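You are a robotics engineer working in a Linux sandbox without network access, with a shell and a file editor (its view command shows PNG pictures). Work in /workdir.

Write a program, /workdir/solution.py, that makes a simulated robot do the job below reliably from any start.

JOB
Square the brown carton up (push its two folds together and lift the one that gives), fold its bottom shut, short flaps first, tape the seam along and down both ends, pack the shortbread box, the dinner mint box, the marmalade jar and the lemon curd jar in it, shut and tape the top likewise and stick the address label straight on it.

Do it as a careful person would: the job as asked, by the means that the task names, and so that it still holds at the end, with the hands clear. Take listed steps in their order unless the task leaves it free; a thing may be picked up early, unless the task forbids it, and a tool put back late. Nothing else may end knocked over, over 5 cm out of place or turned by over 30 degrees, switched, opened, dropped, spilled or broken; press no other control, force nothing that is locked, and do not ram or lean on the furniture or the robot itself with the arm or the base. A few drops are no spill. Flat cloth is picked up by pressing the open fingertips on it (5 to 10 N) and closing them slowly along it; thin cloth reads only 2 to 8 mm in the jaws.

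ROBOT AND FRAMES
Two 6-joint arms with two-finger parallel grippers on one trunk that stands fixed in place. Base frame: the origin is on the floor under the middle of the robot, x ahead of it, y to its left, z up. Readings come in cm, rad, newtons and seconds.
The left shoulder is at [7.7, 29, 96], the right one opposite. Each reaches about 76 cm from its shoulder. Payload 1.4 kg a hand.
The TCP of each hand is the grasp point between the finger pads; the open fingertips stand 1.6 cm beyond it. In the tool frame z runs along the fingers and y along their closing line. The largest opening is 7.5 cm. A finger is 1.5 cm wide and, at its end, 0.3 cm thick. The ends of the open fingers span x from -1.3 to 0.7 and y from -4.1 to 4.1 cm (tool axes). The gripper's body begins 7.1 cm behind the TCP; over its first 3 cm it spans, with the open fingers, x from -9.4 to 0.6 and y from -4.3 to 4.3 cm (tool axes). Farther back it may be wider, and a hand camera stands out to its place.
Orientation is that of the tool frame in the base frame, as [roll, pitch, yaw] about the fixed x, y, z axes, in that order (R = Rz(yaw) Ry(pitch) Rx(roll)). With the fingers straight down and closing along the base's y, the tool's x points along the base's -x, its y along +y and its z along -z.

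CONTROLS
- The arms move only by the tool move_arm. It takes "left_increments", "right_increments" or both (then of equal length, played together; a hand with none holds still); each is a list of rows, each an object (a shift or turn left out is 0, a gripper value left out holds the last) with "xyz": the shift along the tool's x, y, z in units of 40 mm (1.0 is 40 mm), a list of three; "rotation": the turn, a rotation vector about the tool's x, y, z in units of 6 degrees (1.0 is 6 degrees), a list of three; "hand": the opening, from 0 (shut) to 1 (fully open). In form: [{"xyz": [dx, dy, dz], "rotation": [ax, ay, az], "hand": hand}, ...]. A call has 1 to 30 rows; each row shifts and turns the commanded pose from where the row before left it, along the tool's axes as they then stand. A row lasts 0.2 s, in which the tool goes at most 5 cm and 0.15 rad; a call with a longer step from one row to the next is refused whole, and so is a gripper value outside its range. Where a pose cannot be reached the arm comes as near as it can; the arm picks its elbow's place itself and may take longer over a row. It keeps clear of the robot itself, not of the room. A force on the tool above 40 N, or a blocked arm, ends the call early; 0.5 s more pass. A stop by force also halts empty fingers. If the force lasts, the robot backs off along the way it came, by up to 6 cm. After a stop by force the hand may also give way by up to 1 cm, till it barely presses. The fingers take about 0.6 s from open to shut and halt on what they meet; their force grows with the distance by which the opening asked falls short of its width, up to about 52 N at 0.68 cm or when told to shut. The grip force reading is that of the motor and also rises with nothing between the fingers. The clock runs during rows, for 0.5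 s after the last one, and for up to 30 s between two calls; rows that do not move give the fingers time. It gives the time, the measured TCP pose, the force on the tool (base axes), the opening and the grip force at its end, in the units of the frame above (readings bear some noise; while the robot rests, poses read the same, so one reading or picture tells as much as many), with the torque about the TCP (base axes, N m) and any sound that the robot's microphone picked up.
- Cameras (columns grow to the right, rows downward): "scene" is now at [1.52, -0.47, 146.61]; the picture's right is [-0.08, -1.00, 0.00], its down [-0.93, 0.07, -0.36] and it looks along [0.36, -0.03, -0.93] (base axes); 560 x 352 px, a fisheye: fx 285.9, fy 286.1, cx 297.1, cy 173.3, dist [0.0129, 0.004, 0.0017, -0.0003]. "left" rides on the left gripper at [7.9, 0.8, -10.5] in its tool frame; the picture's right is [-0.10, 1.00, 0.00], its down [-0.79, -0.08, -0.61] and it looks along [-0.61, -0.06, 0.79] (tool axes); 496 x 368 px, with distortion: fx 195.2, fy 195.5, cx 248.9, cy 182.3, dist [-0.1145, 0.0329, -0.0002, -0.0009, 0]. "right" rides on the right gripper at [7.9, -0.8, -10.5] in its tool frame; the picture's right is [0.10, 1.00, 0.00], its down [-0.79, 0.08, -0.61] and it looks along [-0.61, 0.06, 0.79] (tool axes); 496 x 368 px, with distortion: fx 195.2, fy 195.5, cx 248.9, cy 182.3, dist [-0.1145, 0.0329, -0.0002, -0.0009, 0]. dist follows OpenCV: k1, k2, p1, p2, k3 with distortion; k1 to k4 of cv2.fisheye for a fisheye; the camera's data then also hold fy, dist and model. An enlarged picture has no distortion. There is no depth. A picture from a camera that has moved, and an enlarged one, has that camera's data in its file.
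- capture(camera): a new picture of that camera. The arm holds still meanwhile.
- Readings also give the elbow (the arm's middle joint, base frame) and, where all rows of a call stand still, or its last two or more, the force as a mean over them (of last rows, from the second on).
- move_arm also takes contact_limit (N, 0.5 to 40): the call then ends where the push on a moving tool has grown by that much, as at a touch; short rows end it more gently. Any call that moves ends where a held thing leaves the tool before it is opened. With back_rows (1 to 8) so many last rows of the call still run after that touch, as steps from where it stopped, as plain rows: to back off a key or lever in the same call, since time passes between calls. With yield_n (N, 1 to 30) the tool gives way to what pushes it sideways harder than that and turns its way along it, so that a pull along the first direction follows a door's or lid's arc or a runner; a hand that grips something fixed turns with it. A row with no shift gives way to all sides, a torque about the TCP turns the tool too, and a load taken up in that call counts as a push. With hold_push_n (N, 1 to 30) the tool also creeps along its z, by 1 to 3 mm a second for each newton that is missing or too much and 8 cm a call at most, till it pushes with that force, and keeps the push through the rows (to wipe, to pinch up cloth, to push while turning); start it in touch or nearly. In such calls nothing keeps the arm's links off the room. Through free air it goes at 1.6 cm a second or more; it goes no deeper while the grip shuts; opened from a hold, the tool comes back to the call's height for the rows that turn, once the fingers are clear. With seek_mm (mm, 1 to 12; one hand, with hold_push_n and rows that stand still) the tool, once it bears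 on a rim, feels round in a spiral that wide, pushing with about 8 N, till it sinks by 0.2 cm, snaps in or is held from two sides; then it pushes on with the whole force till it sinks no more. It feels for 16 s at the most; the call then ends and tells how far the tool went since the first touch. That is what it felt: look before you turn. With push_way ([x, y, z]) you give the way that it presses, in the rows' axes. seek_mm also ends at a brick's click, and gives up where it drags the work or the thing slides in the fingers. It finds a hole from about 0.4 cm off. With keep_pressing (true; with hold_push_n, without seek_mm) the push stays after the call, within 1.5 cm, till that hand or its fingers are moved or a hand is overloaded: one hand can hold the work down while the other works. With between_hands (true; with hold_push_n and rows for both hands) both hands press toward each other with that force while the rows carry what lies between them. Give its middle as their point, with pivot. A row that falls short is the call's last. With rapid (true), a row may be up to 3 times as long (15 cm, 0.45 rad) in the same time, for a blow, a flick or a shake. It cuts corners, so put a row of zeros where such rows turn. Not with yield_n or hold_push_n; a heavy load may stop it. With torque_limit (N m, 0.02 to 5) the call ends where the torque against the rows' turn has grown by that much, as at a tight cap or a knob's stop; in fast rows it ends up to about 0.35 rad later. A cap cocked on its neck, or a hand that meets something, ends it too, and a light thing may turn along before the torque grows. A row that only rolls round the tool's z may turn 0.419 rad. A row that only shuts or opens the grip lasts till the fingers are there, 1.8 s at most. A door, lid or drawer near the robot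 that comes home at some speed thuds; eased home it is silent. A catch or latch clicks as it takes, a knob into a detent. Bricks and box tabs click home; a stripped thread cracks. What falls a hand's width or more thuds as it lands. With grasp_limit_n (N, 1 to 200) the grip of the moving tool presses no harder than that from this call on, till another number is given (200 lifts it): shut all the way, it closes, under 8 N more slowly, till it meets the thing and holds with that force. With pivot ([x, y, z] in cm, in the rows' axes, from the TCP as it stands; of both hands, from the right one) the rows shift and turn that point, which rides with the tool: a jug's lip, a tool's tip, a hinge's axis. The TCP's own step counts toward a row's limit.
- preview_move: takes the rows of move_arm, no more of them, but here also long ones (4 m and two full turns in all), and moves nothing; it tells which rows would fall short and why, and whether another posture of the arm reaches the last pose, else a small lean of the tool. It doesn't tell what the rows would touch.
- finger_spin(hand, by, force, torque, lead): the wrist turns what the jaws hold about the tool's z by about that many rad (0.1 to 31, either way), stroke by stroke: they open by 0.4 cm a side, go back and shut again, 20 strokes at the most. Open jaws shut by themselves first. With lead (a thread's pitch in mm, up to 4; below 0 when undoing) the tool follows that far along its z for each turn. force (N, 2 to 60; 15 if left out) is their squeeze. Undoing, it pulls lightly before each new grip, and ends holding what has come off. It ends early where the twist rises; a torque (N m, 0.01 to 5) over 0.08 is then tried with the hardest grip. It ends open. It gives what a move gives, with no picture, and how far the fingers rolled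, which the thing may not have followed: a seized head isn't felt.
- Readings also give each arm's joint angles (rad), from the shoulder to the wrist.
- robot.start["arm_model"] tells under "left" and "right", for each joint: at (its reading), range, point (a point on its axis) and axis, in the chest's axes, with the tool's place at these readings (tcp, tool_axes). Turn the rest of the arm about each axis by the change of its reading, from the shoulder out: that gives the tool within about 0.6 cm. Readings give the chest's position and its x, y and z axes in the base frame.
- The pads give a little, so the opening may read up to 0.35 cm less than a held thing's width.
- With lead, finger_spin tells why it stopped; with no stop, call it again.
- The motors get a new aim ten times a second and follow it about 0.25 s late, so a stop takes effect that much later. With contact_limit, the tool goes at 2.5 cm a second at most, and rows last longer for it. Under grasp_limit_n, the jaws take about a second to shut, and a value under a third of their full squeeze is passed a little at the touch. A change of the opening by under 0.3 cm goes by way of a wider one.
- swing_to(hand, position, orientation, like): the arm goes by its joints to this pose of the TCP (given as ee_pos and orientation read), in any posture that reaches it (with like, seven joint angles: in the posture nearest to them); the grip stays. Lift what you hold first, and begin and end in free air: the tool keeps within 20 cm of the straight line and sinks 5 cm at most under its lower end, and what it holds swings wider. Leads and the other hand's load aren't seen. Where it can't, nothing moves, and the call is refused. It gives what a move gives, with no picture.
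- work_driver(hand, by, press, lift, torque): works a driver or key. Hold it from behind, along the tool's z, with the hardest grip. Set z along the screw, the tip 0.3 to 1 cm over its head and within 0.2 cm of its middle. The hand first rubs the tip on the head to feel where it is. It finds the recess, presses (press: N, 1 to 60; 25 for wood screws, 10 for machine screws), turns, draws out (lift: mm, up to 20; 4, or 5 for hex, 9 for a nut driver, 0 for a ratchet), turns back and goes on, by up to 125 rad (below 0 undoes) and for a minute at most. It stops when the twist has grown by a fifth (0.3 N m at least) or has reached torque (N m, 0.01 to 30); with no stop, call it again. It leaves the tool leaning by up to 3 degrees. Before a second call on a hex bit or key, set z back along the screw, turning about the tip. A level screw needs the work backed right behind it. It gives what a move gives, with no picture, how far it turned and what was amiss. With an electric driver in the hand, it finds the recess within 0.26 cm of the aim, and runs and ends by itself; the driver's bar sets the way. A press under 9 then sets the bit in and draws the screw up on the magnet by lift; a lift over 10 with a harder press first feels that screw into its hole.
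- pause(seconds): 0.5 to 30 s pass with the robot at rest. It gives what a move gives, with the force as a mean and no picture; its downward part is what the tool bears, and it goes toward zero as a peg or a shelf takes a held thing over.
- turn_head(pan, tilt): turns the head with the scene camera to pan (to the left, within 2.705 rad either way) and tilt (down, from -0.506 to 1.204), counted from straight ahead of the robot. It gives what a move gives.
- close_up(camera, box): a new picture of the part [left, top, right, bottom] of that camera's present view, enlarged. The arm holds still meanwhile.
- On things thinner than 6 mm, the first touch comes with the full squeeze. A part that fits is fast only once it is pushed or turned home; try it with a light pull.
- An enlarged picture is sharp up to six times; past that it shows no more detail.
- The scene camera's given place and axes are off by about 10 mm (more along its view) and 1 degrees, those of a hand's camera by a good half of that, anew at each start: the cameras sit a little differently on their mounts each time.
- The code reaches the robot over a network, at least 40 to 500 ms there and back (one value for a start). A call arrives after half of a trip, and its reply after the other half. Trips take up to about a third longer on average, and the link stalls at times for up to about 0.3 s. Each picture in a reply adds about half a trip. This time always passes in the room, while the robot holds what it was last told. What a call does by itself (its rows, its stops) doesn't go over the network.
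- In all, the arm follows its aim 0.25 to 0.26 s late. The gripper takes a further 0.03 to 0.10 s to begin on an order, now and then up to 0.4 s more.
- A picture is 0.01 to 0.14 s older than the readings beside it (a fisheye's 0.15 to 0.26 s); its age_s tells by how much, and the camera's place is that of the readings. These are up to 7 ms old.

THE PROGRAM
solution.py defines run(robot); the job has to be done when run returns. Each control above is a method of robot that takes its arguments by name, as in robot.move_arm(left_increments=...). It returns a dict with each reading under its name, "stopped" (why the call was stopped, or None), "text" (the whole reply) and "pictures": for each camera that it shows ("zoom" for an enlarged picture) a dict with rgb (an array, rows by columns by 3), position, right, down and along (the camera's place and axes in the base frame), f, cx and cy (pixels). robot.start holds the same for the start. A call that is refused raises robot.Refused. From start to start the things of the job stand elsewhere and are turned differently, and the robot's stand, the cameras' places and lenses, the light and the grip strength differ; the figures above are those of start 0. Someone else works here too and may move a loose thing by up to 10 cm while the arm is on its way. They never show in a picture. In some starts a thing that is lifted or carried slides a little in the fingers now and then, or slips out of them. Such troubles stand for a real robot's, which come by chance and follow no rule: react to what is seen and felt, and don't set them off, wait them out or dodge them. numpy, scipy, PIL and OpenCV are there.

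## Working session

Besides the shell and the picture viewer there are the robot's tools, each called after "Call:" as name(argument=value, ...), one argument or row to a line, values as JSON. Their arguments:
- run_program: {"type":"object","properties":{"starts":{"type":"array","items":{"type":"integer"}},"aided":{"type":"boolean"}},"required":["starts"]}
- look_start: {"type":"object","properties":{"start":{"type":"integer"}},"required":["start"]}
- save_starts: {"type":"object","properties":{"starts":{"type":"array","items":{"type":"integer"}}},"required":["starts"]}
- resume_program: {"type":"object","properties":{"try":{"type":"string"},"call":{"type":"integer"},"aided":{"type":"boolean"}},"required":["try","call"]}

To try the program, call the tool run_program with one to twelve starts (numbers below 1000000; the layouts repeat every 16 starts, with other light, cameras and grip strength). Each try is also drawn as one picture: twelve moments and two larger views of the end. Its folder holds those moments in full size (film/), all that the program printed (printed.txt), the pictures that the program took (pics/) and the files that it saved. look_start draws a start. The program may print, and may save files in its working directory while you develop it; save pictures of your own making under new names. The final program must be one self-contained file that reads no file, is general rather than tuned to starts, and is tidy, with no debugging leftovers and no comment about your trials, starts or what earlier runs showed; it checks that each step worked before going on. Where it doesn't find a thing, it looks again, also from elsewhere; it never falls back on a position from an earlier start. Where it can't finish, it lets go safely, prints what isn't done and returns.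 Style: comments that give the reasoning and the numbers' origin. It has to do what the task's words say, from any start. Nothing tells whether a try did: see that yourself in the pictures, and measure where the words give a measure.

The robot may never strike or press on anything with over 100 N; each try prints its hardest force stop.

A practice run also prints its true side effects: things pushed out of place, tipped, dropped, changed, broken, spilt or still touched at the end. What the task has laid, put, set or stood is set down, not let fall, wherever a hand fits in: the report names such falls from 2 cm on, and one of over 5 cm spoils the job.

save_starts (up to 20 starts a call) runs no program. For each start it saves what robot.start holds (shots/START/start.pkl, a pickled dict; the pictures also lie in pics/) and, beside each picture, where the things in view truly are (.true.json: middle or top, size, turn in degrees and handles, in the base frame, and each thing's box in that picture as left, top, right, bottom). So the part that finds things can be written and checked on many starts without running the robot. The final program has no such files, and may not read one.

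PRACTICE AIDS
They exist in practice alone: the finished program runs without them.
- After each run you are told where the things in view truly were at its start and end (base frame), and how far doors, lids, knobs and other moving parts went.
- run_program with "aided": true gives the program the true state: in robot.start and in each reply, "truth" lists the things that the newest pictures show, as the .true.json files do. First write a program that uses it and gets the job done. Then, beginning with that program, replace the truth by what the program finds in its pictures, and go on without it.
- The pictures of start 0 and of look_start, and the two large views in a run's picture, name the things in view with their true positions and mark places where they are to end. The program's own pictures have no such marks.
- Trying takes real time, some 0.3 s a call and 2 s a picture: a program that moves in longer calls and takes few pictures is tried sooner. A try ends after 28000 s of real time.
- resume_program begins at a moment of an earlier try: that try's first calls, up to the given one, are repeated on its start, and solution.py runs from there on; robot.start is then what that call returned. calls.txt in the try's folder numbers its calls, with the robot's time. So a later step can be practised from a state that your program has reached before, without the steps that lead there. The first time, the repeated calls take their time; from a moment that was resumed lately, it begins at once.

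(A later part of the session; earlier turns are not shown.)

```bash
cd /workdir; cat s3/d_things.py s3/dev.py s3/e_3dry.py s3/run.py; cat tools/mk3.sh tools/dryc.sh
```

```text
# ---------------------------------------------------------------- the things

TABLE = 74.0
LENGTH, WIDTH, HEIGHT = 24.0, 17.0, 10.0  # the carton, between its creases
FLAP, CARD = 8.5, 0.35
PANELS = ('left', 'right', 'far', 'near')
SHUT = dict.fromkeys(PANELS, 90.0)
LYING, ON_FLAPS, ON_BOTTOM = TABLE + 8.8, TABLE + 13.6, TABLE + 5.3  # height of its middle


class Carton:
    """The carton as a tube with a middle, a long axis u (toward its left end) and an axis n toward
    the flaps being worked on. `angle` is that of its corners (0 flat, 90 square). `flaps` are the
    angles of the four flaps at n (0 in line with their walls, 90 shut); `taped` says whether
    those at the other end are shut."""

    def __init__(self, mid, u, n, angle=90.0, flaps=None, taped=False):
        self.mid, self.u, self.n, self.angle, self.taped = mid, u, n, angle, taped
        self.flaps = flaps or dict.fromkeys(PANELS, 0.0)
        self.w = cross(u, n)
        self.across = self.w * sin(angle) - u * cos(angle)  # along the end walls
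        self.axes = np.column_stack([u, -self.w, n])

    def but(self, **changes):
        now = {k: getattr(self, k) for k in ('mid', 'u', 'n', 'angle', 'taped')}
        flaps = {k: changes.pop(k, a) for k, a in self.flaps.items()}
        return Carton(**{**now, 'flaps': flaps, **changes})

    def turned(self, R, mid):
        return self.but(mid=mid, u=R @ self.u, n=R @ self.n)

    def rolled(self, a):
        """Turned by quarters about its long axis, and back on the table."""
        c = self.turned(rot(self.u, a), self.mid)
        return c.but(mid=V(*c.mid[:2], LYING if abs(c.n[2]) < 0.5 else ON_BOTTOM if c.taped and c.n[2] > 0 else ON_FLAPS))

    def at(self, u=0.0, w=0.0, z=0.0):
        """A point counted from the middle of the rim."""
        return self.mid + self.u * u + self.w * w + self.n * (HEIGHT / 2 + z)

    def wall(self, k):
        """Middle, outward normal and length of a wall."""
        s = 1 if k in ('left', 'far') else -1
        if k in SIDE:
            return self.mid + s * self.u * LENGTH / 2, s * cross(self.n, self.across), WIDTH
        return self.mid + s * self.across * WIDTH / 2, s * self.w, LENGTH

    def out(self, k):
        return self.wall(k)[1]

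    def flap(self, k, a):
        """Hinge, direction and outward normal of a flap at angle a. The long flaps hinge 0.4 cm
        higher, so that they lie on the short ones."""
        mid, out, _ = self.wall(k)
        hinge = mid + self.n * (HEIGHT / 2 + (0 if k in SIDE else 0.4))
        return hinge, self.n * cos(a) - out * sin(a), out * cos(a) + self.n * sin(a)

    def blocks(self):
        """Walls and flaps as thin blocks."""
        found = {}
        for k in PANELS:
            mid, out, length = self.wall(k)
            side, under = cross(self.n, out), 0 if self.taped else FLAP
            found['box wall ' + k] = (mid + out * CARD / 2 - self.n * under / 2, np.column_stack([self.n, side, -out]),
                                      V(HEIGHT + under + 0.3, length + CARD, CARD))
            hinge, along, normal = self.flap(k, self.flaps[k])
            found['box flap ' + k] = (hinge + along * FLAP / 2 + normal * CARD / 2,
                                      np.column_stack([along, side, -normal]),
                                      V(FLAP, length - (0.6 if k in SIDE else 0), CARD))
        if self.taped:
            found['box floor'] = (self.mid - self.n * HEIGHT / 2, self.axes, V(LENGTH, WIDTH, 0.6))
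        return found

    def corners(self):
        return np.vstack([corners(*block) for block in self.blocks().values()])

    def edges(self):
        """Points along the edges of its outline, as spheres without size."""
        local = (self.corners() - self.mid) @ self.axes
        steps = np.linspace(local.min(0), local.max(0), 7)
        rim = [steps[ijk, (0, 1, 2)] for ijk in np.ndindex(7, 7, 7) if sum(k in (0, 6) for k in ijk) > 1]
        return carried(np.c_[rim, np.zeros(len(rim))], self.mid, self.axes)


def corners(mid, axes, size):
    return mid + (np.array([(i, j, k) for i in (-1, 1) for j in (-1, 1) for k in (-1, 1)]) * size / 2) @ axes.T


GOODS = {'shortbread box': V(11, 5, 3.6), 'dinner mint box': V(9, 4.5, 3),
         'marmalade jar': V(5.2, 5.2, 6), 'lemon curd jar': V(5.2, 5.2, 6)}

# The label overhangs its feeder by 2.4 cm; the fingertips take 1.4 cm of that.
LABEL, LABEL_Z, LABEL_PINCH = V(11.4, 7.6), TABLE + 7.5, 4.3
LABEL_AIM = [0.4, 0.4]
LABEL_PLACE = -3.6  # from the seam

GOODS_WEIGHT = 1.5
# Their places in the carton (along u, along w), in packing order: the jars side by side at the right end.
SLOTS = {'shortbread box': (2.3, 3.4), 'dinner mint box': (1.5, -3.4), 'marmalade jar': (-8, 3.5), 'lemon curd jar': (-7.7, -3.5)}

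# The tape gun's frame has its origin in the roller, x from the handle toward the roller, y toward
# the side of the tape roll, and z up as it lies on its side. Spheres are (x, y, z, radius).
GUN_Z, ROLLER_R, GUN_WEIGHT, GUN_MASS_AT = TABLE + 2.9, 1.25, 4.4, V(-9.6, 4.5, 0)
ON_END, ON_TOP = LENGTH / 2 + CARD + ROLLER_R, 0.4 + ROLLER_R  # the roller's axis as it bears on the carton
GUN_MIDDLE, GUN_GRIP = V(-14.1, 5, 0), V(-21, 3.3, -0.5)
GUN = np.array([(0, 0, z, ROLLER_R) for z in (-1.5, 0, 1.5)] + [(-1.7, 2.2, z, 0.5) for z in (-2, 0, 2)]
               + [(-10.6 + 3.2 * cos(a), 5.7 + 3.2 * sin(a), 0, 2.7) for a in range(0, 360, 45)]
               + [(x, 3.3, 0, 1.4) for x in (-18, -21, -24, -26.5, -28.2)]
               + [(x, 0, -2.5, 0.4) for x in (-4, -8, -12, -16)])


def gun_blocks(roller, R):
    return {'gun body': (roller + R @ V(-7.5, 5, 0), R, V(17.5, 12.5, 5.8)),
            'gun handle': (roller + R @ V(-23, 3.3, 0), R, V(13, 3, 3))}


def carried(balls, origin, R):
    return np.c_[origin + balls[:, :3] @ R.T, balls[:, 3]]


def outline(mid, axes, size):
    """One of the goods as three spheres in a row."""
    return carried(np.array([(k * (size[0] - size[1]) / 2, 0, 0, size[1] / 2) for k in (-1, 0, 1)]), mid, axes)


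# What a hand has to keep clear while it carries a thing.
SHAPES = {'gun': GUN, **{name: outline(ZERO, I3, size) + (0, 0, 0, 0.4) for name, size in GOODS.items()}}


# ---------------------------------------------------------------- dev only
import pickle, builtins, glob, time, os, json
np.set_printoptions(precision=1,suppress=True,linewidth=220,legacy='1.25')
_LOG=None; DRY=bool(os.environ.get('DRY'))
def note(*a):
    global _LOG
    if _LOG is None: _LOG=open('log.txt','w')
    builtins.print(*[round(x,2) if isinstance(x,float) else x for x in a],file=_LOG,flush=True)
class Count:
    def __init__(s,r): s._r=r; s.calls=0; s.start=r.start; s.Refused=r.Refused; s.truth={t['name']:t for t in r.start.get('truth',[])}; s.now=dict(s.truth); s.shots=[]
    def __getattr__(s,k):
        if k.startswith('_'): raise AttributeError(k)
        f=getattr(s._r,k)
        def g(**a):
            s.calls+=1; r=f(**a)
            if 'truth' in r: s.now={t['name']:t for t in r['truth']}; s.truth.update(s.now)
            if r.get('stopped'): note('STOP',s.calls,r['stopped'][:80],[r[h+'_finger_gap'] for h in SIDE])
            if k=='move_arm' and max(norm(r[h+'_force']) for h in SIDE)>27: note('  force',s.calls,[V(*r[h+'_force']).round() for h in SIDE])
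            if r.get('heard'): note('  heard',s.calls,r['heard'])
            for l in r.get('text','').split('\n')*(k!='preview_move'):
                if 'short by' in l or 'out of reach' in l: note('  !!',s.calls,l[:250])
            return r
        return g
def _dump(o): return {k:(('obj',type(x).__name__,_dump(x)) if type(x).__module__==__name__ and not isinstance(x,Count) and k!='b' else _plain(x)) for k,x in o.__dict__.items() if k not in('robot','b','room','eye','masks')}
def _plain(x): return x
def _load(o,d):
    for k,x in d.items():
        if isinstance(x,tuple) and len(x)==3 and isinstance(x[0],str) and x[0]=='obj': v=globals()[x[1]].__new__(globals()[x[1]]); _load(v,x[2]); x=v
        o.__dict__[k]=x
def save(j,name):
    r=j.b.robot; pickle.dump((r.calls,r.truth,r.now,_dump(j),_dump(j.b),_dump(j.eye),j.room.blocks),open(f'ck_{name}.pkl','wb')); note('== ckpt',name,'call',r.calls,'t',j.b.last['time'])
def restore(robot,run,name):
    n,tr,now,dj,db,de,bl=pickle.load(open(glob.glob(f'/workdir/runs/{run}*/ck_{name}.pkl')[0],'rb'))
    r=Count(robot); r.calls=n; r.truth=tr; r.now=now
    if os.environ.get('DRY'): robot.st=dict(db['last'])
    r.start=db['last']; Eye.mount=lambda s,h:None; j=Job(r); _load(j,dj); _load(j.b,db); _load(j.eye,de); j.room.blocks=bl; return j
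def state(b):
    t=b.robot.now; g=lambda k:t.get('brown carton '+k,{}).get('now',np.nan); c=t.get('brown carton',{})
    return f"| C{c.get('centre')} y{c.get('yaw')} t{c.get('tilt')} wall {g('left wall'):.0f} bot "+' '.join(f"{g(k+' bottom flap'):.0f}" for k in('left','right','front','back'))+' top '+' '.join(f"{g(k+' top flap'):.0f}" for k in('left','right','front','back'))
def whois(b,h,q,gap,**k):
    s=spheres(h,q,gap,b.load[h]); best=[]
    for n in b.room.blocks:
        if n.startswith(tuple(k.get('ignore',()))): continue
        r=Room(); r.blocks={n:b.room.blocks[n]}; d=r.gauge(k.get('touch',()))(s); best.append((round(d.min(),1),n,int(d.argmin())))
    o=OTHER[h]; t=spheres(o,k.get('other',b.joints(o)),b.gap(o),b.load[o]); d=norm(s[:,None,:3]-t[:,:3],axis=2)-t[:,3]-s[:,3:]
    best.append((round(d.min(),1),'arm',int(np.unravel_index(d.argmin(),d.shape)[0])))
    return sorted(best,key=lambda x:x[0])[:2]
def dproject(c,P):
    d=np.atleast_2d(P)-c['position']; x,y,z=d@c['right'],d@c['down'],d@c['along']; k=c.get('dist')
    r=np.hypot(x,y)+1e-12; t=np.arctan2(r,z); s=t*(1+k[0]*t**2+k[1]*t**4+k[2]*t**6+k[3]*t**8)/r
    return np.column_stack([c['cx']+c['f']*x*s,c['cy']+c['fy']*y*s])[0]
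if DRY:
    def expect(ok,why):
        if not ok: note('  (dry)',why)
    def pressing(h,q,*a,**k): return q
def flat_truth(T):
    w=T['brown carton inside']; n=-heading(w['yaw']+90); u=cross(n,Z); return Carton(V(*w['top'][:2],TABLE+.68)-4.5*n-8.5*u,u,n,2.)
def carton_truth(T,g):
    nm={'left':'brown carton left wall','right':'brown carton right wall','A':'brown carton','B':'brown carton back wall'}
    P={k:V(*T[n]['centre']) for k,n in nm.items() if n in T}
    a=T.get(nm['left'],T.get(nm['right'],{})).get('now',180-T.get(nm['B'],{}).get('now',90))
    def make(v): return g.turned(rot(Z,v[2]),g.mid+V(v[0],v[1],v[3])).but(angle=a if not g.taped else 90.)
    def f(v):
        c=make(v); W=[c.wall(k)[0]+c.out(k)*.17 for k in PANELS]
        return np.concatenate([min((w-p for w in (W[:2] if k in SIDE else W[2:])),key=norm) for k,p in P.items()]+[v*.003])
    r=least_squares(f,np.zeros(4)); c=make(r.x); end='top' if g.taped else 'bottom'; c.flaps=dict(c.flaps)
    for k in PANELS:
        h=c.flap(k,0)[0]; cand=[t for n,t in T.items() if end+' flap' in n and norm(V(*t['pivot'])-h)<3]
        if cand: c.flaps[k]=cand[0]['now']
    return c,len(P),np.abs(r.fun).max()
def gun_truth(T,R0):
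    t=T.get('red tape gun')
    if t is None or 'handles' not in t: return None
    c=V(*t['centre']); hd=V(*t['handles'][0])-c
    def f(v):
        R=rmat(v)@R0; e=heading(t['yaw']); hz=np.abs(R[2])@V(30.7,12.5,5.8)
        return np.r_[(R@V(-9.34,-1.7,0)-hd)/.05,(np.degrees(np.arccos(np.clip(R[2,2],-1,1)))-t['tilt'])/.3,cross(e,R[:,0])[2]/(.005*np.hypot(*R[:2,0])+1e-3),(hz-np.diff(t['foot_top_z']))/.1,v*.1]
    r=least_squares(f,np.zeros(3)); R=rmat(r.x)@R0
    return c-R@GUN_MIDDLE,R,np.abs(r.fun).max()

def keep(e,tag,shot):
    r=e.b.robot
    if not DRY: pickle.dump((shot.pic,r.now,{k:v for k,v in e.b.last.items() if k not in('pictures','truth')},e.room.blocks),open(f'shot_{r.calls:03d}_{tag}.pkl','wb'))
def told_carton(j,found):
    q,c=found; s=f'  see#{j.b.robot.calls} {q:.2f} {c.mid} {azimuth(c.u):.0f} n{c.n[2]:.0f} a{c.angle:.0f} {[round(x) for x in c.flaps.values()]}'
    try:
        t=carton_truth(j.b.robot.now,c); s+=f' | err {c.mid-t[0].mid} {azimuth(c.u)-azimuth(t[0].u):.0f} a{t[0].angle:.0f} {[round(x) for x in t[0].flaps.values()]} res {t[2]:.1f}'
    except Exception: pass
    note(s)
TRUE={'gun':'red tape gun','label':'address label'}
def told_thing(j,name,found):
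    q,o,R=found; t=j.b.robot.now.get(TRUE.get(name,name)); m=o+R@GUN_MIDDLE if name=='gun' else o
    e=m-V(*t['centre']) if t else None
    if q<.7 or e is None or norm(e)>.5: note('  thing',j.b.robot.calls,name,q,m,e,t and (t['yaw'],t.get('tilt')))
def told_gun(j,found):
    q,o,R=found; was=j.held('right'); t=None if DRY else gun_truth(j.b.robot.now,R)
    note('   gun',q,'moved',o-was[0],np.degrees(rvec(R@was[1].T)).round(),'err',t and o-t[0])
def told_roll(j,key,look):
    c=j.c; note('roll',j.b.robot.calls,np.array(key[:3]),(j.held('right')[0]-c.at())@np.column_stack([c.u,c.w,Z]))
def told_packed(j,name,hand):
    if DRY:
        c=j.c; j.packed=getattr(j,'packed',{}); j.packed[name]=(j.slot(name,hand)[0],c.axes,GOODS[name]); return
    j.b.robot.capture(camera=hand); t=j.b.robot.now.get(name); c=j.c
    note('packed',name,t and ((V(*t['centre'])-c.at())@np.column_stack([c.u,c.w,Z]),t.get('tilt')))
def told_inside(j,hand,q,name):
    if getattr(j,'packed',None):
        r=Room(); r.blocks=j.packed; d=r.gauge()(spheres(hand,q,GOODS[name][1]+1.2)); note('inside',name,d.min(),d.argmin())

if DRY:
  class Eye(Eye):
    def __init__(s,b): s.b=b; s.room=b.room; s.view=None
    def overview(s): return None
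    def calibrate(s):
        t=s.b.robot.truth; d=t.get('microwave timer dial',t.get('microwave power dial')); s.o=o=V(d['centre'][0]-58,d['centre'][1]-46.6,0); s.front=30+o[0]; s.side=-59+o[1]; s.furnish(V(s.front,s.side,TABLE-3))
    def flat_carton(s): return 1,flat_truth(s.b.robot.truth)
    def find(s,name,shot):
        t=s.b.robot.truth.get(TRUE.get(name,name)) or {'centre':s.o+V(51.4,-41.6,76.9),'yaw':10}; R=rot(Z,t['yaw']+90*(name=='label'))
        return 1,V(*t['centre'])-(name=='gun')*R@GUN_MIDDLE,R
    def confirm(s,name,o,R): return 1,o,R
    def below(s,name,o,R,h): return 1,o,R
    def held_gun(s,o,R): return 1,o,R
    def label(s,o,R,h=None): return 1,o,R
    def tape(s,c): return [1,1]
    def carton(s,g): return 1,g[0]


UPTO = 99
def run(robot, begin=0):
    job = Job(Count(robot)) if not begin else restore(robot, *begin)
    steps = [('find the things', job.survey),
             ('square the carton up', job.square_up),
             ('stand it on its top', lambda: job.attempt(job.stand_up)),
             ('fold the bottom shut', lambda: job.fold_flaps(135)),
             ('turn the tape gun round', lambda: job.attempt(job.turn_gun)),
             ('tape the bottom', lambda: job.attempt(job.tape)),
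             ('turn the carton over', job.turn_over),
             *[(f'pack the {name}', lambda name=name: job.attempt(job.pack, name, tries=4)) for name in SLOTS],
             ('fold the top shut', lambda: job.fold_flaps(117)),
             ('tape the top', lambda: job.attempt(job.tape)),
             ('put the tape gun back', lambda: job.attempt(job.put_gun_back)),
             ('stick the label on', job.stick_label)]
    steps = steps[:UPTO + 1]
    if begin: steps = steps[begin[1] + 1:]
    for k, (_, step) in enumerate(steps):
        try:
            step()
            save(job, k + (begin[1] + 1 if begin else 0))
        except Exception as trouble:
            import traceback; note('FAILED' if isinstance(trouble, Failed) else 'CRASH', trouble if isinstance(trouble, Failed) else traceback.format_exc()[-900:])
            print(f'Stopped because {trouble}. Not done: ' + ', '.join(name for name, _ in steps[k:]))
            with suppress(Failed, robot.Refused):
                job.let_go()
            return
    note('DONE')
    print('The carton is packed, taped and labelled.')
#!/bin/bash
cd /workdir; cat s3/a_geom.py s3/b_kin.py s3/c_motion.py s3/d_things.py s3/dev.py s3/e_1see.py s3/e_2eye.py s3/e_3dry.py s3/f_job.py s3/g_*.py s3/run.py 2>/dev/null > solution.py; python3 -m py_compile solution.py
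#!/bin/bash
G=${G:-'^carry\|packer\|^place\|^work [0-2-]'} /workdir/tools/dryall.sh "$@" | awk '/^#/{printf "\n"} {printf "%s; ",$0}' | sed 's/place /P /g;s/shortbread box/S/g;s/dinner mint box/M/g;s/marmalade jar/J1/g;s/lemon curd jar/J2/g;s/ 7[57]\.[0-9]\]/]/g;s/ 77 \?\]/]/g;s/carry/c/g;s/ 8[27]\.[68]\]/]/g;s/ 79.3\]/]/g;s/\[7.5, 7.5\]/TT/g;s/\[7.5, 0\]/Tp/g;s/\[0, 7.5\]/pT/g;s/\[0, 0\]/pp/g;s/ 88 / /g'; echo; date
```

```bash
cd /workdir; sed -n 1,290p s3/f_job.py
```

```text
# ---------------------------------------------------------------- the job

WORK_PLACE = V(41, -15)


def work_turn(place):
    """The seam's azimuth at which, by the arms' model, they stay 6 cm apart while they tape."""
    return 129 + 0.45 * (place[0] - 40) + (place[1] + 12)


def gun_axes(c, lean):
    """The gun over a carton's seam, its handle `lean` degrees up from the way that the tape goes."""
    handle, side = c.u * cos(lean) + Z * sin(lean), cross(Z, c.u)
    return np.column_stack([-handle, cross(handle, side), side])


def card_gauge(c):
    """Clearance of an arm, but for its fingers, from a carton."""
    room = Room()
    room.blocks = c.blocks()
    return room.gauge(touch=['box'])


class Unplanned(Failed):
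    """No way was found to do a step; nothing has moved."""


class Job:
    def __init__(self, robot):
        self.b = Arms(robot)
        self.room = self.b.room
        self.eye = Eye(self.b)
        self.c = None     # the carton
        self.poses = {}   # origin and axes of each loose thing, where it was last seen or put down
        self.holds = {}   # for each hand that carries something: its name, origin and axes in the tool's axes
        self.packer, self.gun_home, self.gun_place = 'left', None, None
        self.tip_height = -0.05  # of the right fingertip over the flat carton's right crease
        self.patch = None  # where its left crease lay at first
        self.sounds = ''  # what was heard since the roller was set on
        self.label_turn = None  # how the right hand is turned, once it has pinched the label

    # ------------------------------------------------------------ looking, and trying again

    def place_carton(self, c):
        self.c = c
        self.room.drop('box')
        self.room.blocks.update(c.blocks())

    def place(self, name, origin, R):
        self.poses[name] = origin, R
        if name == 'gun':
            self.room.blocks.update(gun_blocks(origin, R))
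        elif name == 'label':
            self.room.put('label feeder', V(*origin[:2], TABLE + 3.7) + R @ V(1.4, 0, 0), R, (14.2, 12, 7.6))
        else:
            self.room.put(name, origin, R, GOODS[name])

    def hold(self, hand, name, origin, R):
        """Take note of where a thing is in the hand that holds it."""
        p, tool = self.b.pose(hand)
        self.holds[hand] = name, tool.T @ (origin - p), tool.T @ R
        self.b.load[hand] = carried(SHAPES[name], *self.holds[hand][1:])
        self.room.drop(name)

    def held(self, hand):
        (p, tool), (_, at, axes) = self.b.pose(hand), self.holds[hand]
        return p + tool @ at, tool @ axes

    def release(self, hand, gap):
        name, self.b.load[hand] = self.holds.pop(hand)[0], None
        self.place(name, *self.poses[name])
        self.b.grip(hand, gap, grasp_limit_n=200)

    def see_carton(self, *others, still=False):
        """Look at the carton. `others` are what it may be like if the last step went wrong. If it is
        poorly seen the hands get out of the way, unless they have to stay still."""
        c = self.c
        guesses = [c, *others]
        if not c.taped and c.flaps['far'] < 20:
            # It opens and shuts like a parallelogram, about the wall that lies on the table.
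            guesses += [c.but(angle=a, mid=c.mid + c.u * WIDTH / 2 * (cos(c.angle) - cos(a)) * (c.n[2] < 0.5))
                        for a in (2, 22, 45, 68, 90, 115)[3 * (c.n[2] > 0.5):] if abs(a - c.angle) > 10]
        found = self.eye.carton(guesses)
        if found[0] < 0.65 and not still:
            self.rest()
            found = max(found, self.eye.carton(guesses), key=first)
        told_carton(self, found)
        if found[0] > 0.5:
            self.place_carton(found[1])
        expect(found[0] > 0.5 or still, 'the carton was not found')
        return self.c

    def approach(self, goals, gap):
        """Travel to postures beside the carton, and check that nothing has moved it meanwhile."""
        self.b.travel(goals, gap)
        support, c = self.eye.carton([self.c])
        moved = max(norm((c.wall(k)[0] - self.c.wall(k)[0])[:2]) for k in SIDE)
        note('  approach', support, moved)
        if support > 0.6 and moved > 1.5:
            self.place_carton(c)
            raise Failed('the carton has been moved')

    def see(self, name):
        """Look for a loose thing: where it was, then all over the table, then from each hand."""
        eye = self.eye
        found = eye.confirm(name, *(self.poses.get(name) or eye.find(name, eye.view)[1:]))
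        if found[0] < 0.65:
            self.rest()
            found = max(found, eye.confirm(name, *eye.find(name, eye.overview())[1:]), key=first)
        for hand in SIDE:
            if found[0] < 0.5:
                self.b.travel({hand: reach(hand, V(34, 24 * SIDE[hand], 108), DOWN)})
                found = max(found, eye.find(name, eye.from_hand(hand)), key=first)
                self.rest()
        told_thing(self, name, found)
        # It may just be hidden, so a poor likeness far from its last place does not count.
        far = name in self.poses and norm(found[1] - self.poses[name][0]) > 13
        expect(found[0] >= (0.65 if far else 0.5), f'the {name} was not found')
        self.place(name, *found[1:])

    def rest(self, hands=SIDE):
        """Hands up and to the sides, out of the head camera's view of the work."""
        goals = {h: reach(h, V(30, 42 * SIDE[h], 102), camera_out(X, 35)) for h in hands if h not in self.holds}
        goals = {h: q for h, q in goals.items() if norm(q - self.b.told[h]) > 0.2}
        if goals:
            self.b.travel(goals, 0)

    def back_off(self):
        """Draw the hands that are down at the work back along their fingers and up."""
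        b = self.b
        for hand in sorted(SIDE, key=lambda h: -b.point(h)[2]):
            if b.gauge(hand)(spheres(hand, b.joints(hand), b.gap(hand), b.load[hand])).min() < 4:
                for way in (unit(Z - b.pose(hand)[1][:, 2]), Z, -b.pose(hand)[1][:, 2]):
                    with suppress(Failed):
                        b.shift({hand: way * 7}, speed=10)
                        break

    def let_go(self):
        """After a mishap: put back what the hands still carry, and get them clear."""
        for tries_left in (2, 1, 0):
            # Fingers that have lost their hold take a second or two to shut.
            self.b.last = self.b.robot.pause(seconds=2.5)
            try:
                for hand in [h for h in self.holds if self.b.gap(h) < 1]:
                    self.release(hand, 0)
                self.back_off()
                self.rest()
                for hand, (name, *_) in list(self.holds.items()):
                    if name == 'gun':
                        self.lay_gun(*self.poses[name])
                    else:
                        self.stand(hand, *self.poses[name])
                return self.rest()
            except Failed:
                if not tries_left:
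                    raise

    def attempt(self, step, *args, tries=3):
        """Do a step. If it fails, let go, look at everything afresh and have another go."""
        for _ in range(tries - 1):
            try:
                return step(*args)
            except Failed as trouble:
                print(f'Trying again: {trouble}')
                note('AGAIN', step.__name__, trouble)
                self.let_go()
                self.see_carton()
                for name in [n for n in self.poses if self.room.has(n)]:
                    with suppress(Failed):
                        self.see(name)
        return step(*args)

    def survey(self):
        self.rest()
        self.eye.calibrate()
        support, c = self.eye.flat_carton()
        self.place_carton(c)
        if support < 0.65:
            self.see_carton()
        told_carton(self, (support, c))
        for name in LOOKS:
            self.see(name)

    # ------------------------------------------------------------ squaring up

    def fold_pose(self, hand, p, tilt=24):
        """Shut fingers at p, leaning away from the carton as far as the things around allow.
        They are a wedge of 17 degrees a side, so at 24 only their tip meets the card."""
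        R = rot(self.c.n, SIDE[hand] * tilt) @ frame(-Z, self.c.n)
        return fit_pose(hand, p, TIP, R, self.room.gauge(ignore=['box', 'table']), room=0.8)[0]

    def folds(self, below):
        """Where the tips are to meet the folds (mid-wall, or beside that if there is more room), and how far
        the carton is first to be pushed to the left: back onto its patch, or to give the right hand room."""
        c, options = self.c, []
        crease = c.mid + c.u * (LENGTH / 2 + 0.2) - c.across * WIDTH / 2
        crease[2] = TABLE + CARD
        if self.patch is None or (crease - self.patch) @ c.u > 0:
            self.patch = crease
        astray = min(9, (self.patch - crease) @ c.u) * (c.angle < 10)
        for aside in (0, 1.2, 2.2, -1.2, -2.2):
            left = crease + c.n * aside
            ends = {'left': left, 'right': left - c.u * (LENGTH + 0.4) + c.across * WIDTH - Z * below}
            for push in astray + np.arange(5 if c.angle < 10 else 1):
                lean = [SIDE[h] * -tool_pose(h, self.fold_pose(h, p + c.u * (push + max(SIDE[h], 0))))[1][:, 2] @ c.u
                        for h, p in ends.items()]
                options.append((min(lean) - 0.005 * abs(aside) - 0.012 * push, push, ends))
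        return max(options, key=first)

    def meet_folds(self, below):
        """Set the fingers against the folds, the right tip so far below its fold. Returns where the
        left fold is and how much further apart the tips read than the folds are."""
        b, u, flat = self.b, self.c.u, self.c.angle < 10
        _, push, ends = self.folds(below)
        start = {'left': ends['left'] + u * (push + 1.3), 'right': ends['right'] - u * 1.3}
        ends = {h: p + u * push for h, p in ends.items()}
        beside = {h: self.fold_pose(h, p) for h, p in start.items()}
        note('beside', _, push, [tool_pose(h, q)[1][:, 2] * 10 for h, q in beside.items()])
        self.approach({h: offset(h, q, Z * 6) for h, q in beside.items()}, 0)
        if flat:
            # The squeeze's lever is 0.35 cm at best, and is lost unless each tip bears within about
            # 0.3 cm of its crease. So the tips feel for the table, and their height is trimmed from there.
            b.feel({h: offset(h, q, Z * (TABLE + 1.5 - start[h][2])) for h, q in beside.items()}, -Z, 3.2)
            for h in SIDE:
                b.correct(h, Z * (TABLE + 0.2 - b.point(h)[2]))
            ends['right'][2] += self.tip_height
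            ends['left'][2] -= 0.1
        trim = dict.fromkeys(SIDE, 0.0)
        for short in np.arange(1.3, -1.8, -0.42):
            aims = {'left': ends['left'] + u * short,
                    'right': ends['right'] - u * (short + push * max(short, 0) / 1.3)}
            b.move({h: [self.fold_pose(h, p + Z * trim[h])] for h, p in aims.items()}, speed=6)
            span = (b.point('left') - b.point('right') - ends['left'] + ends['right']) @ u
            note('  ', round(short, 1), [np.round(10 * (b.point(h) - ends[h])) for h in SIDE])
            if short < 0.1 and span - 2 * short > 1.5:
                break
            if span - 2 * short - push * max(short, 0) / 1.3 < 0.6:
                trim = {h: trim[h] + 0.5 * np.clip(p[2] - b.point(h)[2], -0.4, 0.4) for h, p in aims.items()}
        note('squeeze', b.bias, span)
        expect(-2 < span < 1.6, 'the fingers missed the folds')
        return ends['left'] + u * ((b.point('left') - ends['left']) @ u - span / 2), span

    def between_folds(self, below, slide):
        """Take the carton by its folds. Returns a function that takes it through (angle, squeeze) keys.
        As it passes upright its bottom is slid to the right by `slide`, and the right tip goes down the wall."""
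        b, u = self.b, self.c.u
        fold, span = self.meet_folds(below)

        def postures(a, squeeze, both):
            base = fold - u * np.interp(a, (66, 118), (0, slide))
            wall = Z * sin(a) - u * cos(a)
            low = base + Z * np.interp(a, (40, 66, 100), (0.1, 0.7, 0.9)) + u * span / 2
            high = (base - u * (LENGTH + 0.4 + span / 2) - Z * np.interp(a, (80, 100), (below, 0))
                    + wall * np.interp(a, (80, 105), (WIDTH, 13.5)))
            way = unit(low - high) if both else u * sin(a) + Z * cos(a)
            # Past upright the right finger also bears down along the wall, to hold the tube still.
            along = -wall * np.interp(a, (100, 124), (0, 4.2)) if squeeze else ZERO
            q = {'right': pressing('right', self.fold_pose('right', high), way * squeeze + along)}
            if both:
                q['left'] = pressing('left', self.fold_pose('left', low, max(24, a - 66)), -way * squeeze - Z * (a < 20))
            return q

        def play(keys, both=True, **options):
            poses = [postures(a, squeeze, both) for a, squeeze in keys]
            b.move({h: [q[h] for q in poses] for h in poses[0]}, **options)
            note(keys[-1], b.point('left') - fold, b.point('right') - fold, [V(*b.last[h + '_force']).round() for h in SIDE], state(b))
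            return norm(b.point('left') - b.point('right'))
        return play

    def break_creases(self, force):
        """Squeeze the flat carton's folds together and lift the right one along its arc, nearly upright."""
        b, c = self.b, self.c
        play = self.between_folds(0, 0)
        apart = play([(2, 5)], speed=10, rest=1)
        # The creases creep at first, so the full squeeze is kept up for some seconds. It is eased
        # within the same call: an arm that ends one 15 cm behind its command counts as blocked.
        play([(2, 18)], speed=10)
        play([(2, force), (6, force)] + [(14, force)] * 16 + [(14, 18)], speed=8.5)
        # Opened by 38 degrees, the folds are 2.2 cm nearer than when flat; that takes 5 to 7 N. Much
        # nearer, the right tip has slipped over its fold. If nothing gave, it was too low.
        nearer = apart - play([(15, 12), (26, 8), (38, 5)], speed=7, rest=1)
        if nearer < 1.4:
            nearer = apart - play([(38, 7)], speed=7, rest=4)
        note('nearer', nearer, self.tip_height)
        if not DRY and not 1 < nearer < 4.5:
            self.tip_height += -0.27 if nearer > 3 or self.tip_height > 0.35 else 0.16
            play([(20, 6), (3, 4), (3, -3)], speed=7)
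            raise Failed('the fold did not give')
```

```bash
cd /workdir; sed -n 291,546p s3/f_job.py
```

```text
        play([(52, 4), (66, 3), (83, 3)], speed=12, rest=8)
        play([(66, 2), (50, 2), (38, 1.5), (33, -3)], speed=12)
        b.shift({h: SIDE[h] * c.u * 1.5 + Z * 6 for h in SIDE})
        self.place_carton(c.but(angle=25, mid=c.mid + (c.but(angle=25).across - c.across) * WIDTH / 2))
        self.see_carton()
        expect(self.c.angle > 10, 'the carton fell flat again')

    def square(self, force):
        """A crease gives back about 45 degrees, so the tube is bent on to 135, where it stops. That
        takes a new hold: a tip in the notch of the fold cannot slide down the wall, one below it can."""
        self.make_room()
        if self.c.angle < 10:
            self.break_creases(force)
        b, c = self.b, self.c
        if abs(c.angle - 90) < 20:
            return
        # The leaning tube is to stay over the patch of table that the flat carton covered.
        crease = c.mid + c.u * LENGTH / 2 - c.across * WIDTH / 2
        slide = 12 if self.patch is None else np.clip(12 + (crease - self.patch) @ c.u, 0, 12)
        play = self.between_folds(min(2.0, WIDTH * sin(c.angle) / 2), slide)
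        play([(a, 4 if a < 60 else 2.8) for a in (22, 38, 52, 66, 80) if a > c.angle], speed=10)
        play([(a, 2.8) for a in (92, 103, 114, 124)], speed=10)
        play([(124, 3.5)], False)
        b.shift({'left': -b.pose('left')[1][:, 2] * 14 + Z * 4}, speed=20)
        play([(133, 3.5), (142, 3.5)], False, speed=8, rest=15)
        play([(a, 0) for a in (135, 120, 105, 90, 75)], False, speed=10)
        b.shift({'right': -c.u * 4 + Z * 8})
        self.place_carton(c.but(mid=V(*(crease - c.u * (slide + LENGTH / 2 - 2))[:2], LYING), angle=88))
        self.see_carton()
        expect(abs(self.c.angle - 90) < 20, 'the carton did not stay open')

    def square_up(self):
        forces = iter((26, 26, 26, 28, 23, 26, 28, 23, 26))
        self.attempt(lambda: self.square(next(forces)), tries=9)

    # ------------------------------------------------------------ carrying between both hands

    def stand_off(self):
        """How far from the middle of its end wall a hand begins to close in on the carton."""
        return 2.2 + abs(cos(self.c.angle)) * WIDTH / 2

    def arm_room(self, hand, keys):
        """For each of a row of carton poses, a function that gives an arm's clearance from the things
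        around. At the first and last, the hand also needs room to stand off from the wall."""
        gauge = self.room.gauge(ignore=['box'])

        def at_end(c, off):
            return lambda s: np.minimum(gauge(s), gauge(s + np.r_[SIDE[hand] * c.u * off, 0]) + 0.7)
        return [at_end(keys[0], min(self.stand_off(), 4))] + [gauge] * (len(keys) - 2) + [at_end(keys[-1], 1.2)]

    def clamp_poses(self, hand, keys, spot):
        """A score and postures that keep two open fingertips on an end wall through a row of carton
        poses. The hand may lean about the line through the tips, but not twist on the wall. A tube
        with no flap folded stays square only as far as that line runs across it."""
        gauges, off_card = self.arm_room(hand, keys), [card_gauge(c) for c in keys]
        first, best = keys[0], (-9, None)
        loose = not first.taped and first.flaps['left'] < 40
        # As a lying tube is lifted it gives some 10 degrees toward flat, so it is held 5 past square.
        past = rot(first.n, 5 * (loose and first.n[2] < 0.5))
        for kind, tilts in ((camera_out, (58, 65, 72, 80)), (camera_in, (56, 48, 63, 42, 72))):
            for twist in range(-90, 91, 5):
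                across = abs(rot(first.u, twist) @ cross(first.u, Z) @ first.w)
                share = 0.25 + 0.75 * across ** 2 if loose else 1 - abs(twist) / 800
                worst, found = 9, []
                for c, gauge, card in zip(keys, gauges, off_card):
                    turn = c.axes @ first.axes.T @ past @ rot(first.u, twist)
                    tips = spot(hand, c)
                    options = []
                    for i, tilt in enumerate(tilts):
                        R = turn @ kind(-SIDE[hand] * first.u, tilt)
                        q, slack = solve(hand, tips - R @ TIP, R)
                        spare = min(slack.min(), 0.25)
                        if spare > max(best[0], 0):
                            s = spheres(hand, q, 7.5)
                            spare = min(spare, gauge(s).min() / 10, (card(s).min() - 2) / 10)
                        options.append((spare - 0.005 * i, i, q))
                    spare, _, q = max(options)
                    worst = min(worst, spare, 0.2 * share)
                    found.append(q)
                    if worst <= best[0]:
                        break
                else:
                    best = (worst, found)
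        return best

    def pivot_poses(self, hand, keys, spot):
        """The same for shut fingertips, on which the wall can turn. From one pose to the next the
        hand may change its lean and spin by a step."""
        ways = None
        for c, gauge in zip(keys, self.arm_room(hand, keys)):
            ahead, card, onward = cross(c.u, Z), card_gauge(c), {}
            tip = spot(hand, c)
            for i, j in np.ndindex(5, 10):
                before = [(0.2, 0, [])] if ways is None else [
                    (w[0], w[1] - abs(i - k[0]) - abs(j - k[1]), w[2]) for k, w in ways.items()
                    if abs(i - k[0]) < 2 and abs(j - k[1]) < 2]
                R = rot(c.u, 60 - 15 * j) @ rot(ahead, -SIDE[hand] * (30 + 10 * i)) @ frame(-Z, -ahead)
                q, slack = solve(hand, tip - R @ TIP, R)
                if before and slack.min() > 0:
                    s = spheres(hand, q, 0)
                    spare = min(slack.min(), gauge(s).min() / 10, (card(s).min() - 0.5) / 6)
                    if spare > 0:
                        onward[i, j] = max(((min(w[0], spare), w[1] - 0.1 * abs(j - 4), w[2] + [q]) for w in before),
                                           key=lambda w: w[:2])
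            ways = onward
        return max(ways.values(), key=lambda w: w[:2], default=(-9, 0, None))[::2]

    def way(self, goal, lift):
        """Carton poses from here to the goal, its lowest corner `lift` above the table in between."""
        c = self.c.but(angle=90)
        turn = rvec(goal.axes @ c.axes.T)
        n = max(2, int(max(norm(turn) / 0.27, norm(goal.mid - c.mid) / 5)) + 1)
        keys = [c.turned(rmat(turn * k / n), c.mid + (goal.mid - c.mid) * k / n) for k in range(n + 1)]
        if lift:
            keys = [c] + [k.but(mid=k.mid + Z * (TABLE + lift - k.corners()[:, 2].min())) for k in keys] + keys[-1:]
        return keys

    def plan_carry(self, goals, lift):
        """The way to the first of the goals that the arms manage with room to spare (0.1 rad, 1 cm),
        and for each hand its opening and postures. Two open tips steer the carton; one hand that
        does so is enough, and a taped carton slides between two single tips."""
        # The packed carton is taken above its middle, for room. The tips land 0.3 cm low.
        up = self.c.axes.T @ Z * (0.3 if lift else 1.4 if self.c.mid[2] < TABLE + 6 else -0.3)
        # A tube that is out of square is met toward its sharp corners, so that the squeeze rights it.
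        skew = np.clip((90 - self.c.angle) / 12, -1.8, 1.8)

        def spot(hand, c):
            return c.mid + SIDE[hand] * (c.u * (LENGTH / 2 + CARD) - c.w * skew) + c.axes @ up

        gauge, best = self.room.gauge(ignore=['box', 'table']), (-9, None)
        for goal in goals[:6] + goals[6:70:4]:
            keys = self.way(goal, lift)
            clear = [gauge(k.edges()).min() for k in keys]
            # Once it is half rolled, a carton may be 2 cm from where it should be between the tips.
            free = min(clear[len(keys) // 2:]) / 24 if lift else 1
            if min(clear) < min(1.0, clear[0] - 0.3) or free < best[0]:
                continue
            holds = {h: {7.5: self.clamp_poses(h, keys, spot), 0: self.pivot_poses(h, keys, spot)} for h in SIDE}
            for left, right in ((7.5, 7.5), (7.5, 0), (0, 7.5), (0, 0))[:3 + (self.c.taped and not lift)]:
                spare = min(holds['left'][left][0], holds['right'][right][0])
                spare = min(free, spare * (0.8 + (left + right) / 75))
                if spare > best[0]:
                    gaps = {'left': left, 'right': right}
                    best = (spare, keys, gaps, {h: holds[h][gaps[h]][1] for h in SIDE})
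            if best[0] > 0.12:
                break
        if best[0] < 0.035:
            raise Unplanned('the arms cannot move the carton to any free place')
        note('carry', best[1][-1].mid, round(azimuth(best[1][-1].u)), best[0], list(best[2].values()))
        return best[1:]

    def carry(self, goals, lift):
        """Take the carton between both hands to one of the goals."""
        b = self.b
        # The open tube buckles sideways under more than a few newtons.
        squeeze = 10 if self.c.taped else 8.5
        keys, gaps, q = self.plan_carry(goals, lift)
        self.approach({h: offset(h, q[h][0], SIDE[h] * keys[0].u * self.stand_off()) for h in SIDE}, gaps)
        # To lift, each arm has to overcome half the weight and its own friction.
        pressed = {h: [pressing(h, p, -SIDE[h] * c.u * squeeze + Z * 1.5 * (k > 0 and lift > 0))
                       for k, (p, c) in enumerate(zip(q[h], keys))] for h in SIDE}
        # Touch first: a pressing command also lies higher up, and the tips would stick where they land.
        b.move({h: [q[h][0], pressed[h][0]] for h in SIDE}, speed=7, rest=1)
        note('clamped', [b.point(h) - keys[0].mid for h in SIDE], state(b))
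        # It is let go as it is lowered: tips that slid down a squeezed tube would let it fold up.
        b.move({h: pressed[h][1:-1] if lift else pressed[h][1:] for h in SIDE}, speed=9)
        c = keys[-1]
        note('carried', [b.point(h) - c.mid for h in SIDE], state(b))
        held = (b.point('left') + b.point('right')) / 2
        gauge = self.room.gauge(ignore=['box'])
        clear = {h: max((offset(h, q[h][-1], SIDE[h] * c.u * off) for off in (3.5, 2.3, 1.2)),
                        key=lambda k: min(0.3, gauge(spheres(h, k, gaps[h])).min())) for h in SIDE}
        b.move({h: [q[h][-1], clear[h]] for h in SIDE}, speed=7)
        before = self.c
        self.place_carton(c.but(mid=V(*held[:2], c.mid[2])))
        self.see_carton(before, *([self.c.rolled(-90), self.c.rolled(90)] if lift else []))

    def spots(self, c, ideal, turn):
        """The carton, posed like c but for its azimuth turn(place), on free patches of the table,
        nearest the ideal place first."""
        c = c.turned(rot(Z, -azimuth(c.u)), c.mid)
        hull = cv2.convexHull(np.float32(c.corners()[:, :2] - c.mid[:2]))[:, 0]
        rim = np.vstack([np.linspace(a, b, 8) for a, b in zip(hull, np.roll(hull, 1, 0))])
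        body = np.vstack([np.c_[rim * k, np.full(len(rim), z), np.zeros(len(rim))]
                          for k in (1, 0.5) for z in (TABLE + 2, TABLE + 7.5)])
        gauge, found = self.room.gauge(ignore=['box', 'table']), []
        for x in np.arange(28, 56, 2.0):
            for y in np.arange(-30, 6, 2.0):
                R = rot(Z, turn(V(x, y)))
                there = carried(body, V(x, y, 0), R)
                if there[:, 0].min() > self.eye.front - 1 and gauge(there).min() > 2:
                    found.append(c.turned(R, V(x, y, c.mid[2])))
        return sorted(found, key=lambda k: norm((k.mid[:2] - ideal) * (1.5, 1)))

    def bring_carton(self, goals, lift):
        """Carry it to one of goals(); if need be by way of a place straight in front of the robot.
        From an azimuth of 83 the wrists have most room to roll it, from 94 to turn it."""
        for turn in (83, 94) if lift else (94,):
            with suppress(Unplanned):
                return self.carry(goals(), lift)
            self.carry(self.spots(self.c.but(angle=90), V(39, -9), lambda place: turn), 0)
        self.carry(goals(), lift)

    def stand_up(self, ideal=V(38, -8)):
        """Turn the carton by quarters about its long axis, till the flaps that are to be folded are on top."""
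        for _ in range(6):
            c = self.c.but(angle=90)
            if c.n[2] < 0.7:
                c = c.rolled(90 if c.n @ cross(Z, c.u) > -0.7 else -90)
                self.bring_carton(lambda: self.spots(c, ideal if c.n[2] > 0.7 else V(38, -8),
                                                     lambda place: np.clip(azimuth(self.c.u), 83, 87)), 2.0)
            elif abs(self.c.angle - 90) > 9:
                # Fingertips set across both end walls square them again.
                self.bring_carton(lambda: self.spots(c, ideal, lambda place: 90), 0)
            else:
                return
        expect(self.c.n[2] > 0.7 and abs(self.c.angle - 90) < 14, 'the carton would not stand up square')

    def work_score(self, c):
        """How much room (cm, up to 3) the right arm and the gun have for taping a carton that stands like c."""
        gauge, score = self.room.gauge(ignore=['box', 'gun', 'table']), 3.0
        grip = rot(Y, -12) @ rot(Z, 180) @ DOWN
        for u, z, lean in ((-17, -5, 110), (-11, 1.6, 78), (8, 1.6, 72), (14, -4.2, 42), (16, -4.2, 65)):
            roller, R = c.at(u, 0, z), gun_axes(c, lean)
            q, slack = solve('right', roller + R @ GUN_GRIP, R @ grip)
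            score = min(score, 12 * slack.min(), gauge(np.vstack([spheres('right', q, 2.5), carried(GUN, roller, R)])).min())
        return score

    def to_work(self, slack=0):
        """Slide the carton to where both arms have room for the flaps and the tape. They stay 6 cm
        apart there if the seam points as `work_turn` says; it may be off by `slack` degrees more."""
        for _ in range(4):
            c = self.c.but(angle=90)
            goals = [(self.work_score(k), k) for k in self.spots(c, WORK_PLACE, work_turn)[:60]]
            good = max([g[0] for g in goals], default=0)
            note('work', good, len(goals), self.work_score(c), azimuth(c.u) - work_turn(c.mid))
            if (-3 - slack < azimuth(c.u) - work_turn(c.mid) < 7 + slack and self.work_score(c) > min(good - 1.5, 0.5)
                    and c.corners()[:, 0].min() > self.eye.front - 3):
                return
            expect(goals, 'there is no room on the table to work on the carton')
            self.bring_carton(lambda: [k for score, k in goals if score > min(good - 0.5, 1.5)], 0)
            if DRY: return
        expect(False, 'the carton would not turn')

    def draw_near(self):
        """Beyond 45 cm the packing arm is near its full stretch, where the hand is over 1 cm off."""
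        if self.c.mid[0] > 45:
            with suppress(Unplanned):
                self.carry([k for k in self.spots(self.c, V(38, -10), lambda place: 85) if k.mid[0] < 45], 0)

    def turn_over(self):
        c = self.c
        self.place_carton(Carton(c.mid, c.u, -c.n, taped=True))
        self.attempt(self.stand_up, V(35, -2))
        self.attempt(self.draw_near)
        self.choose_packer()
```

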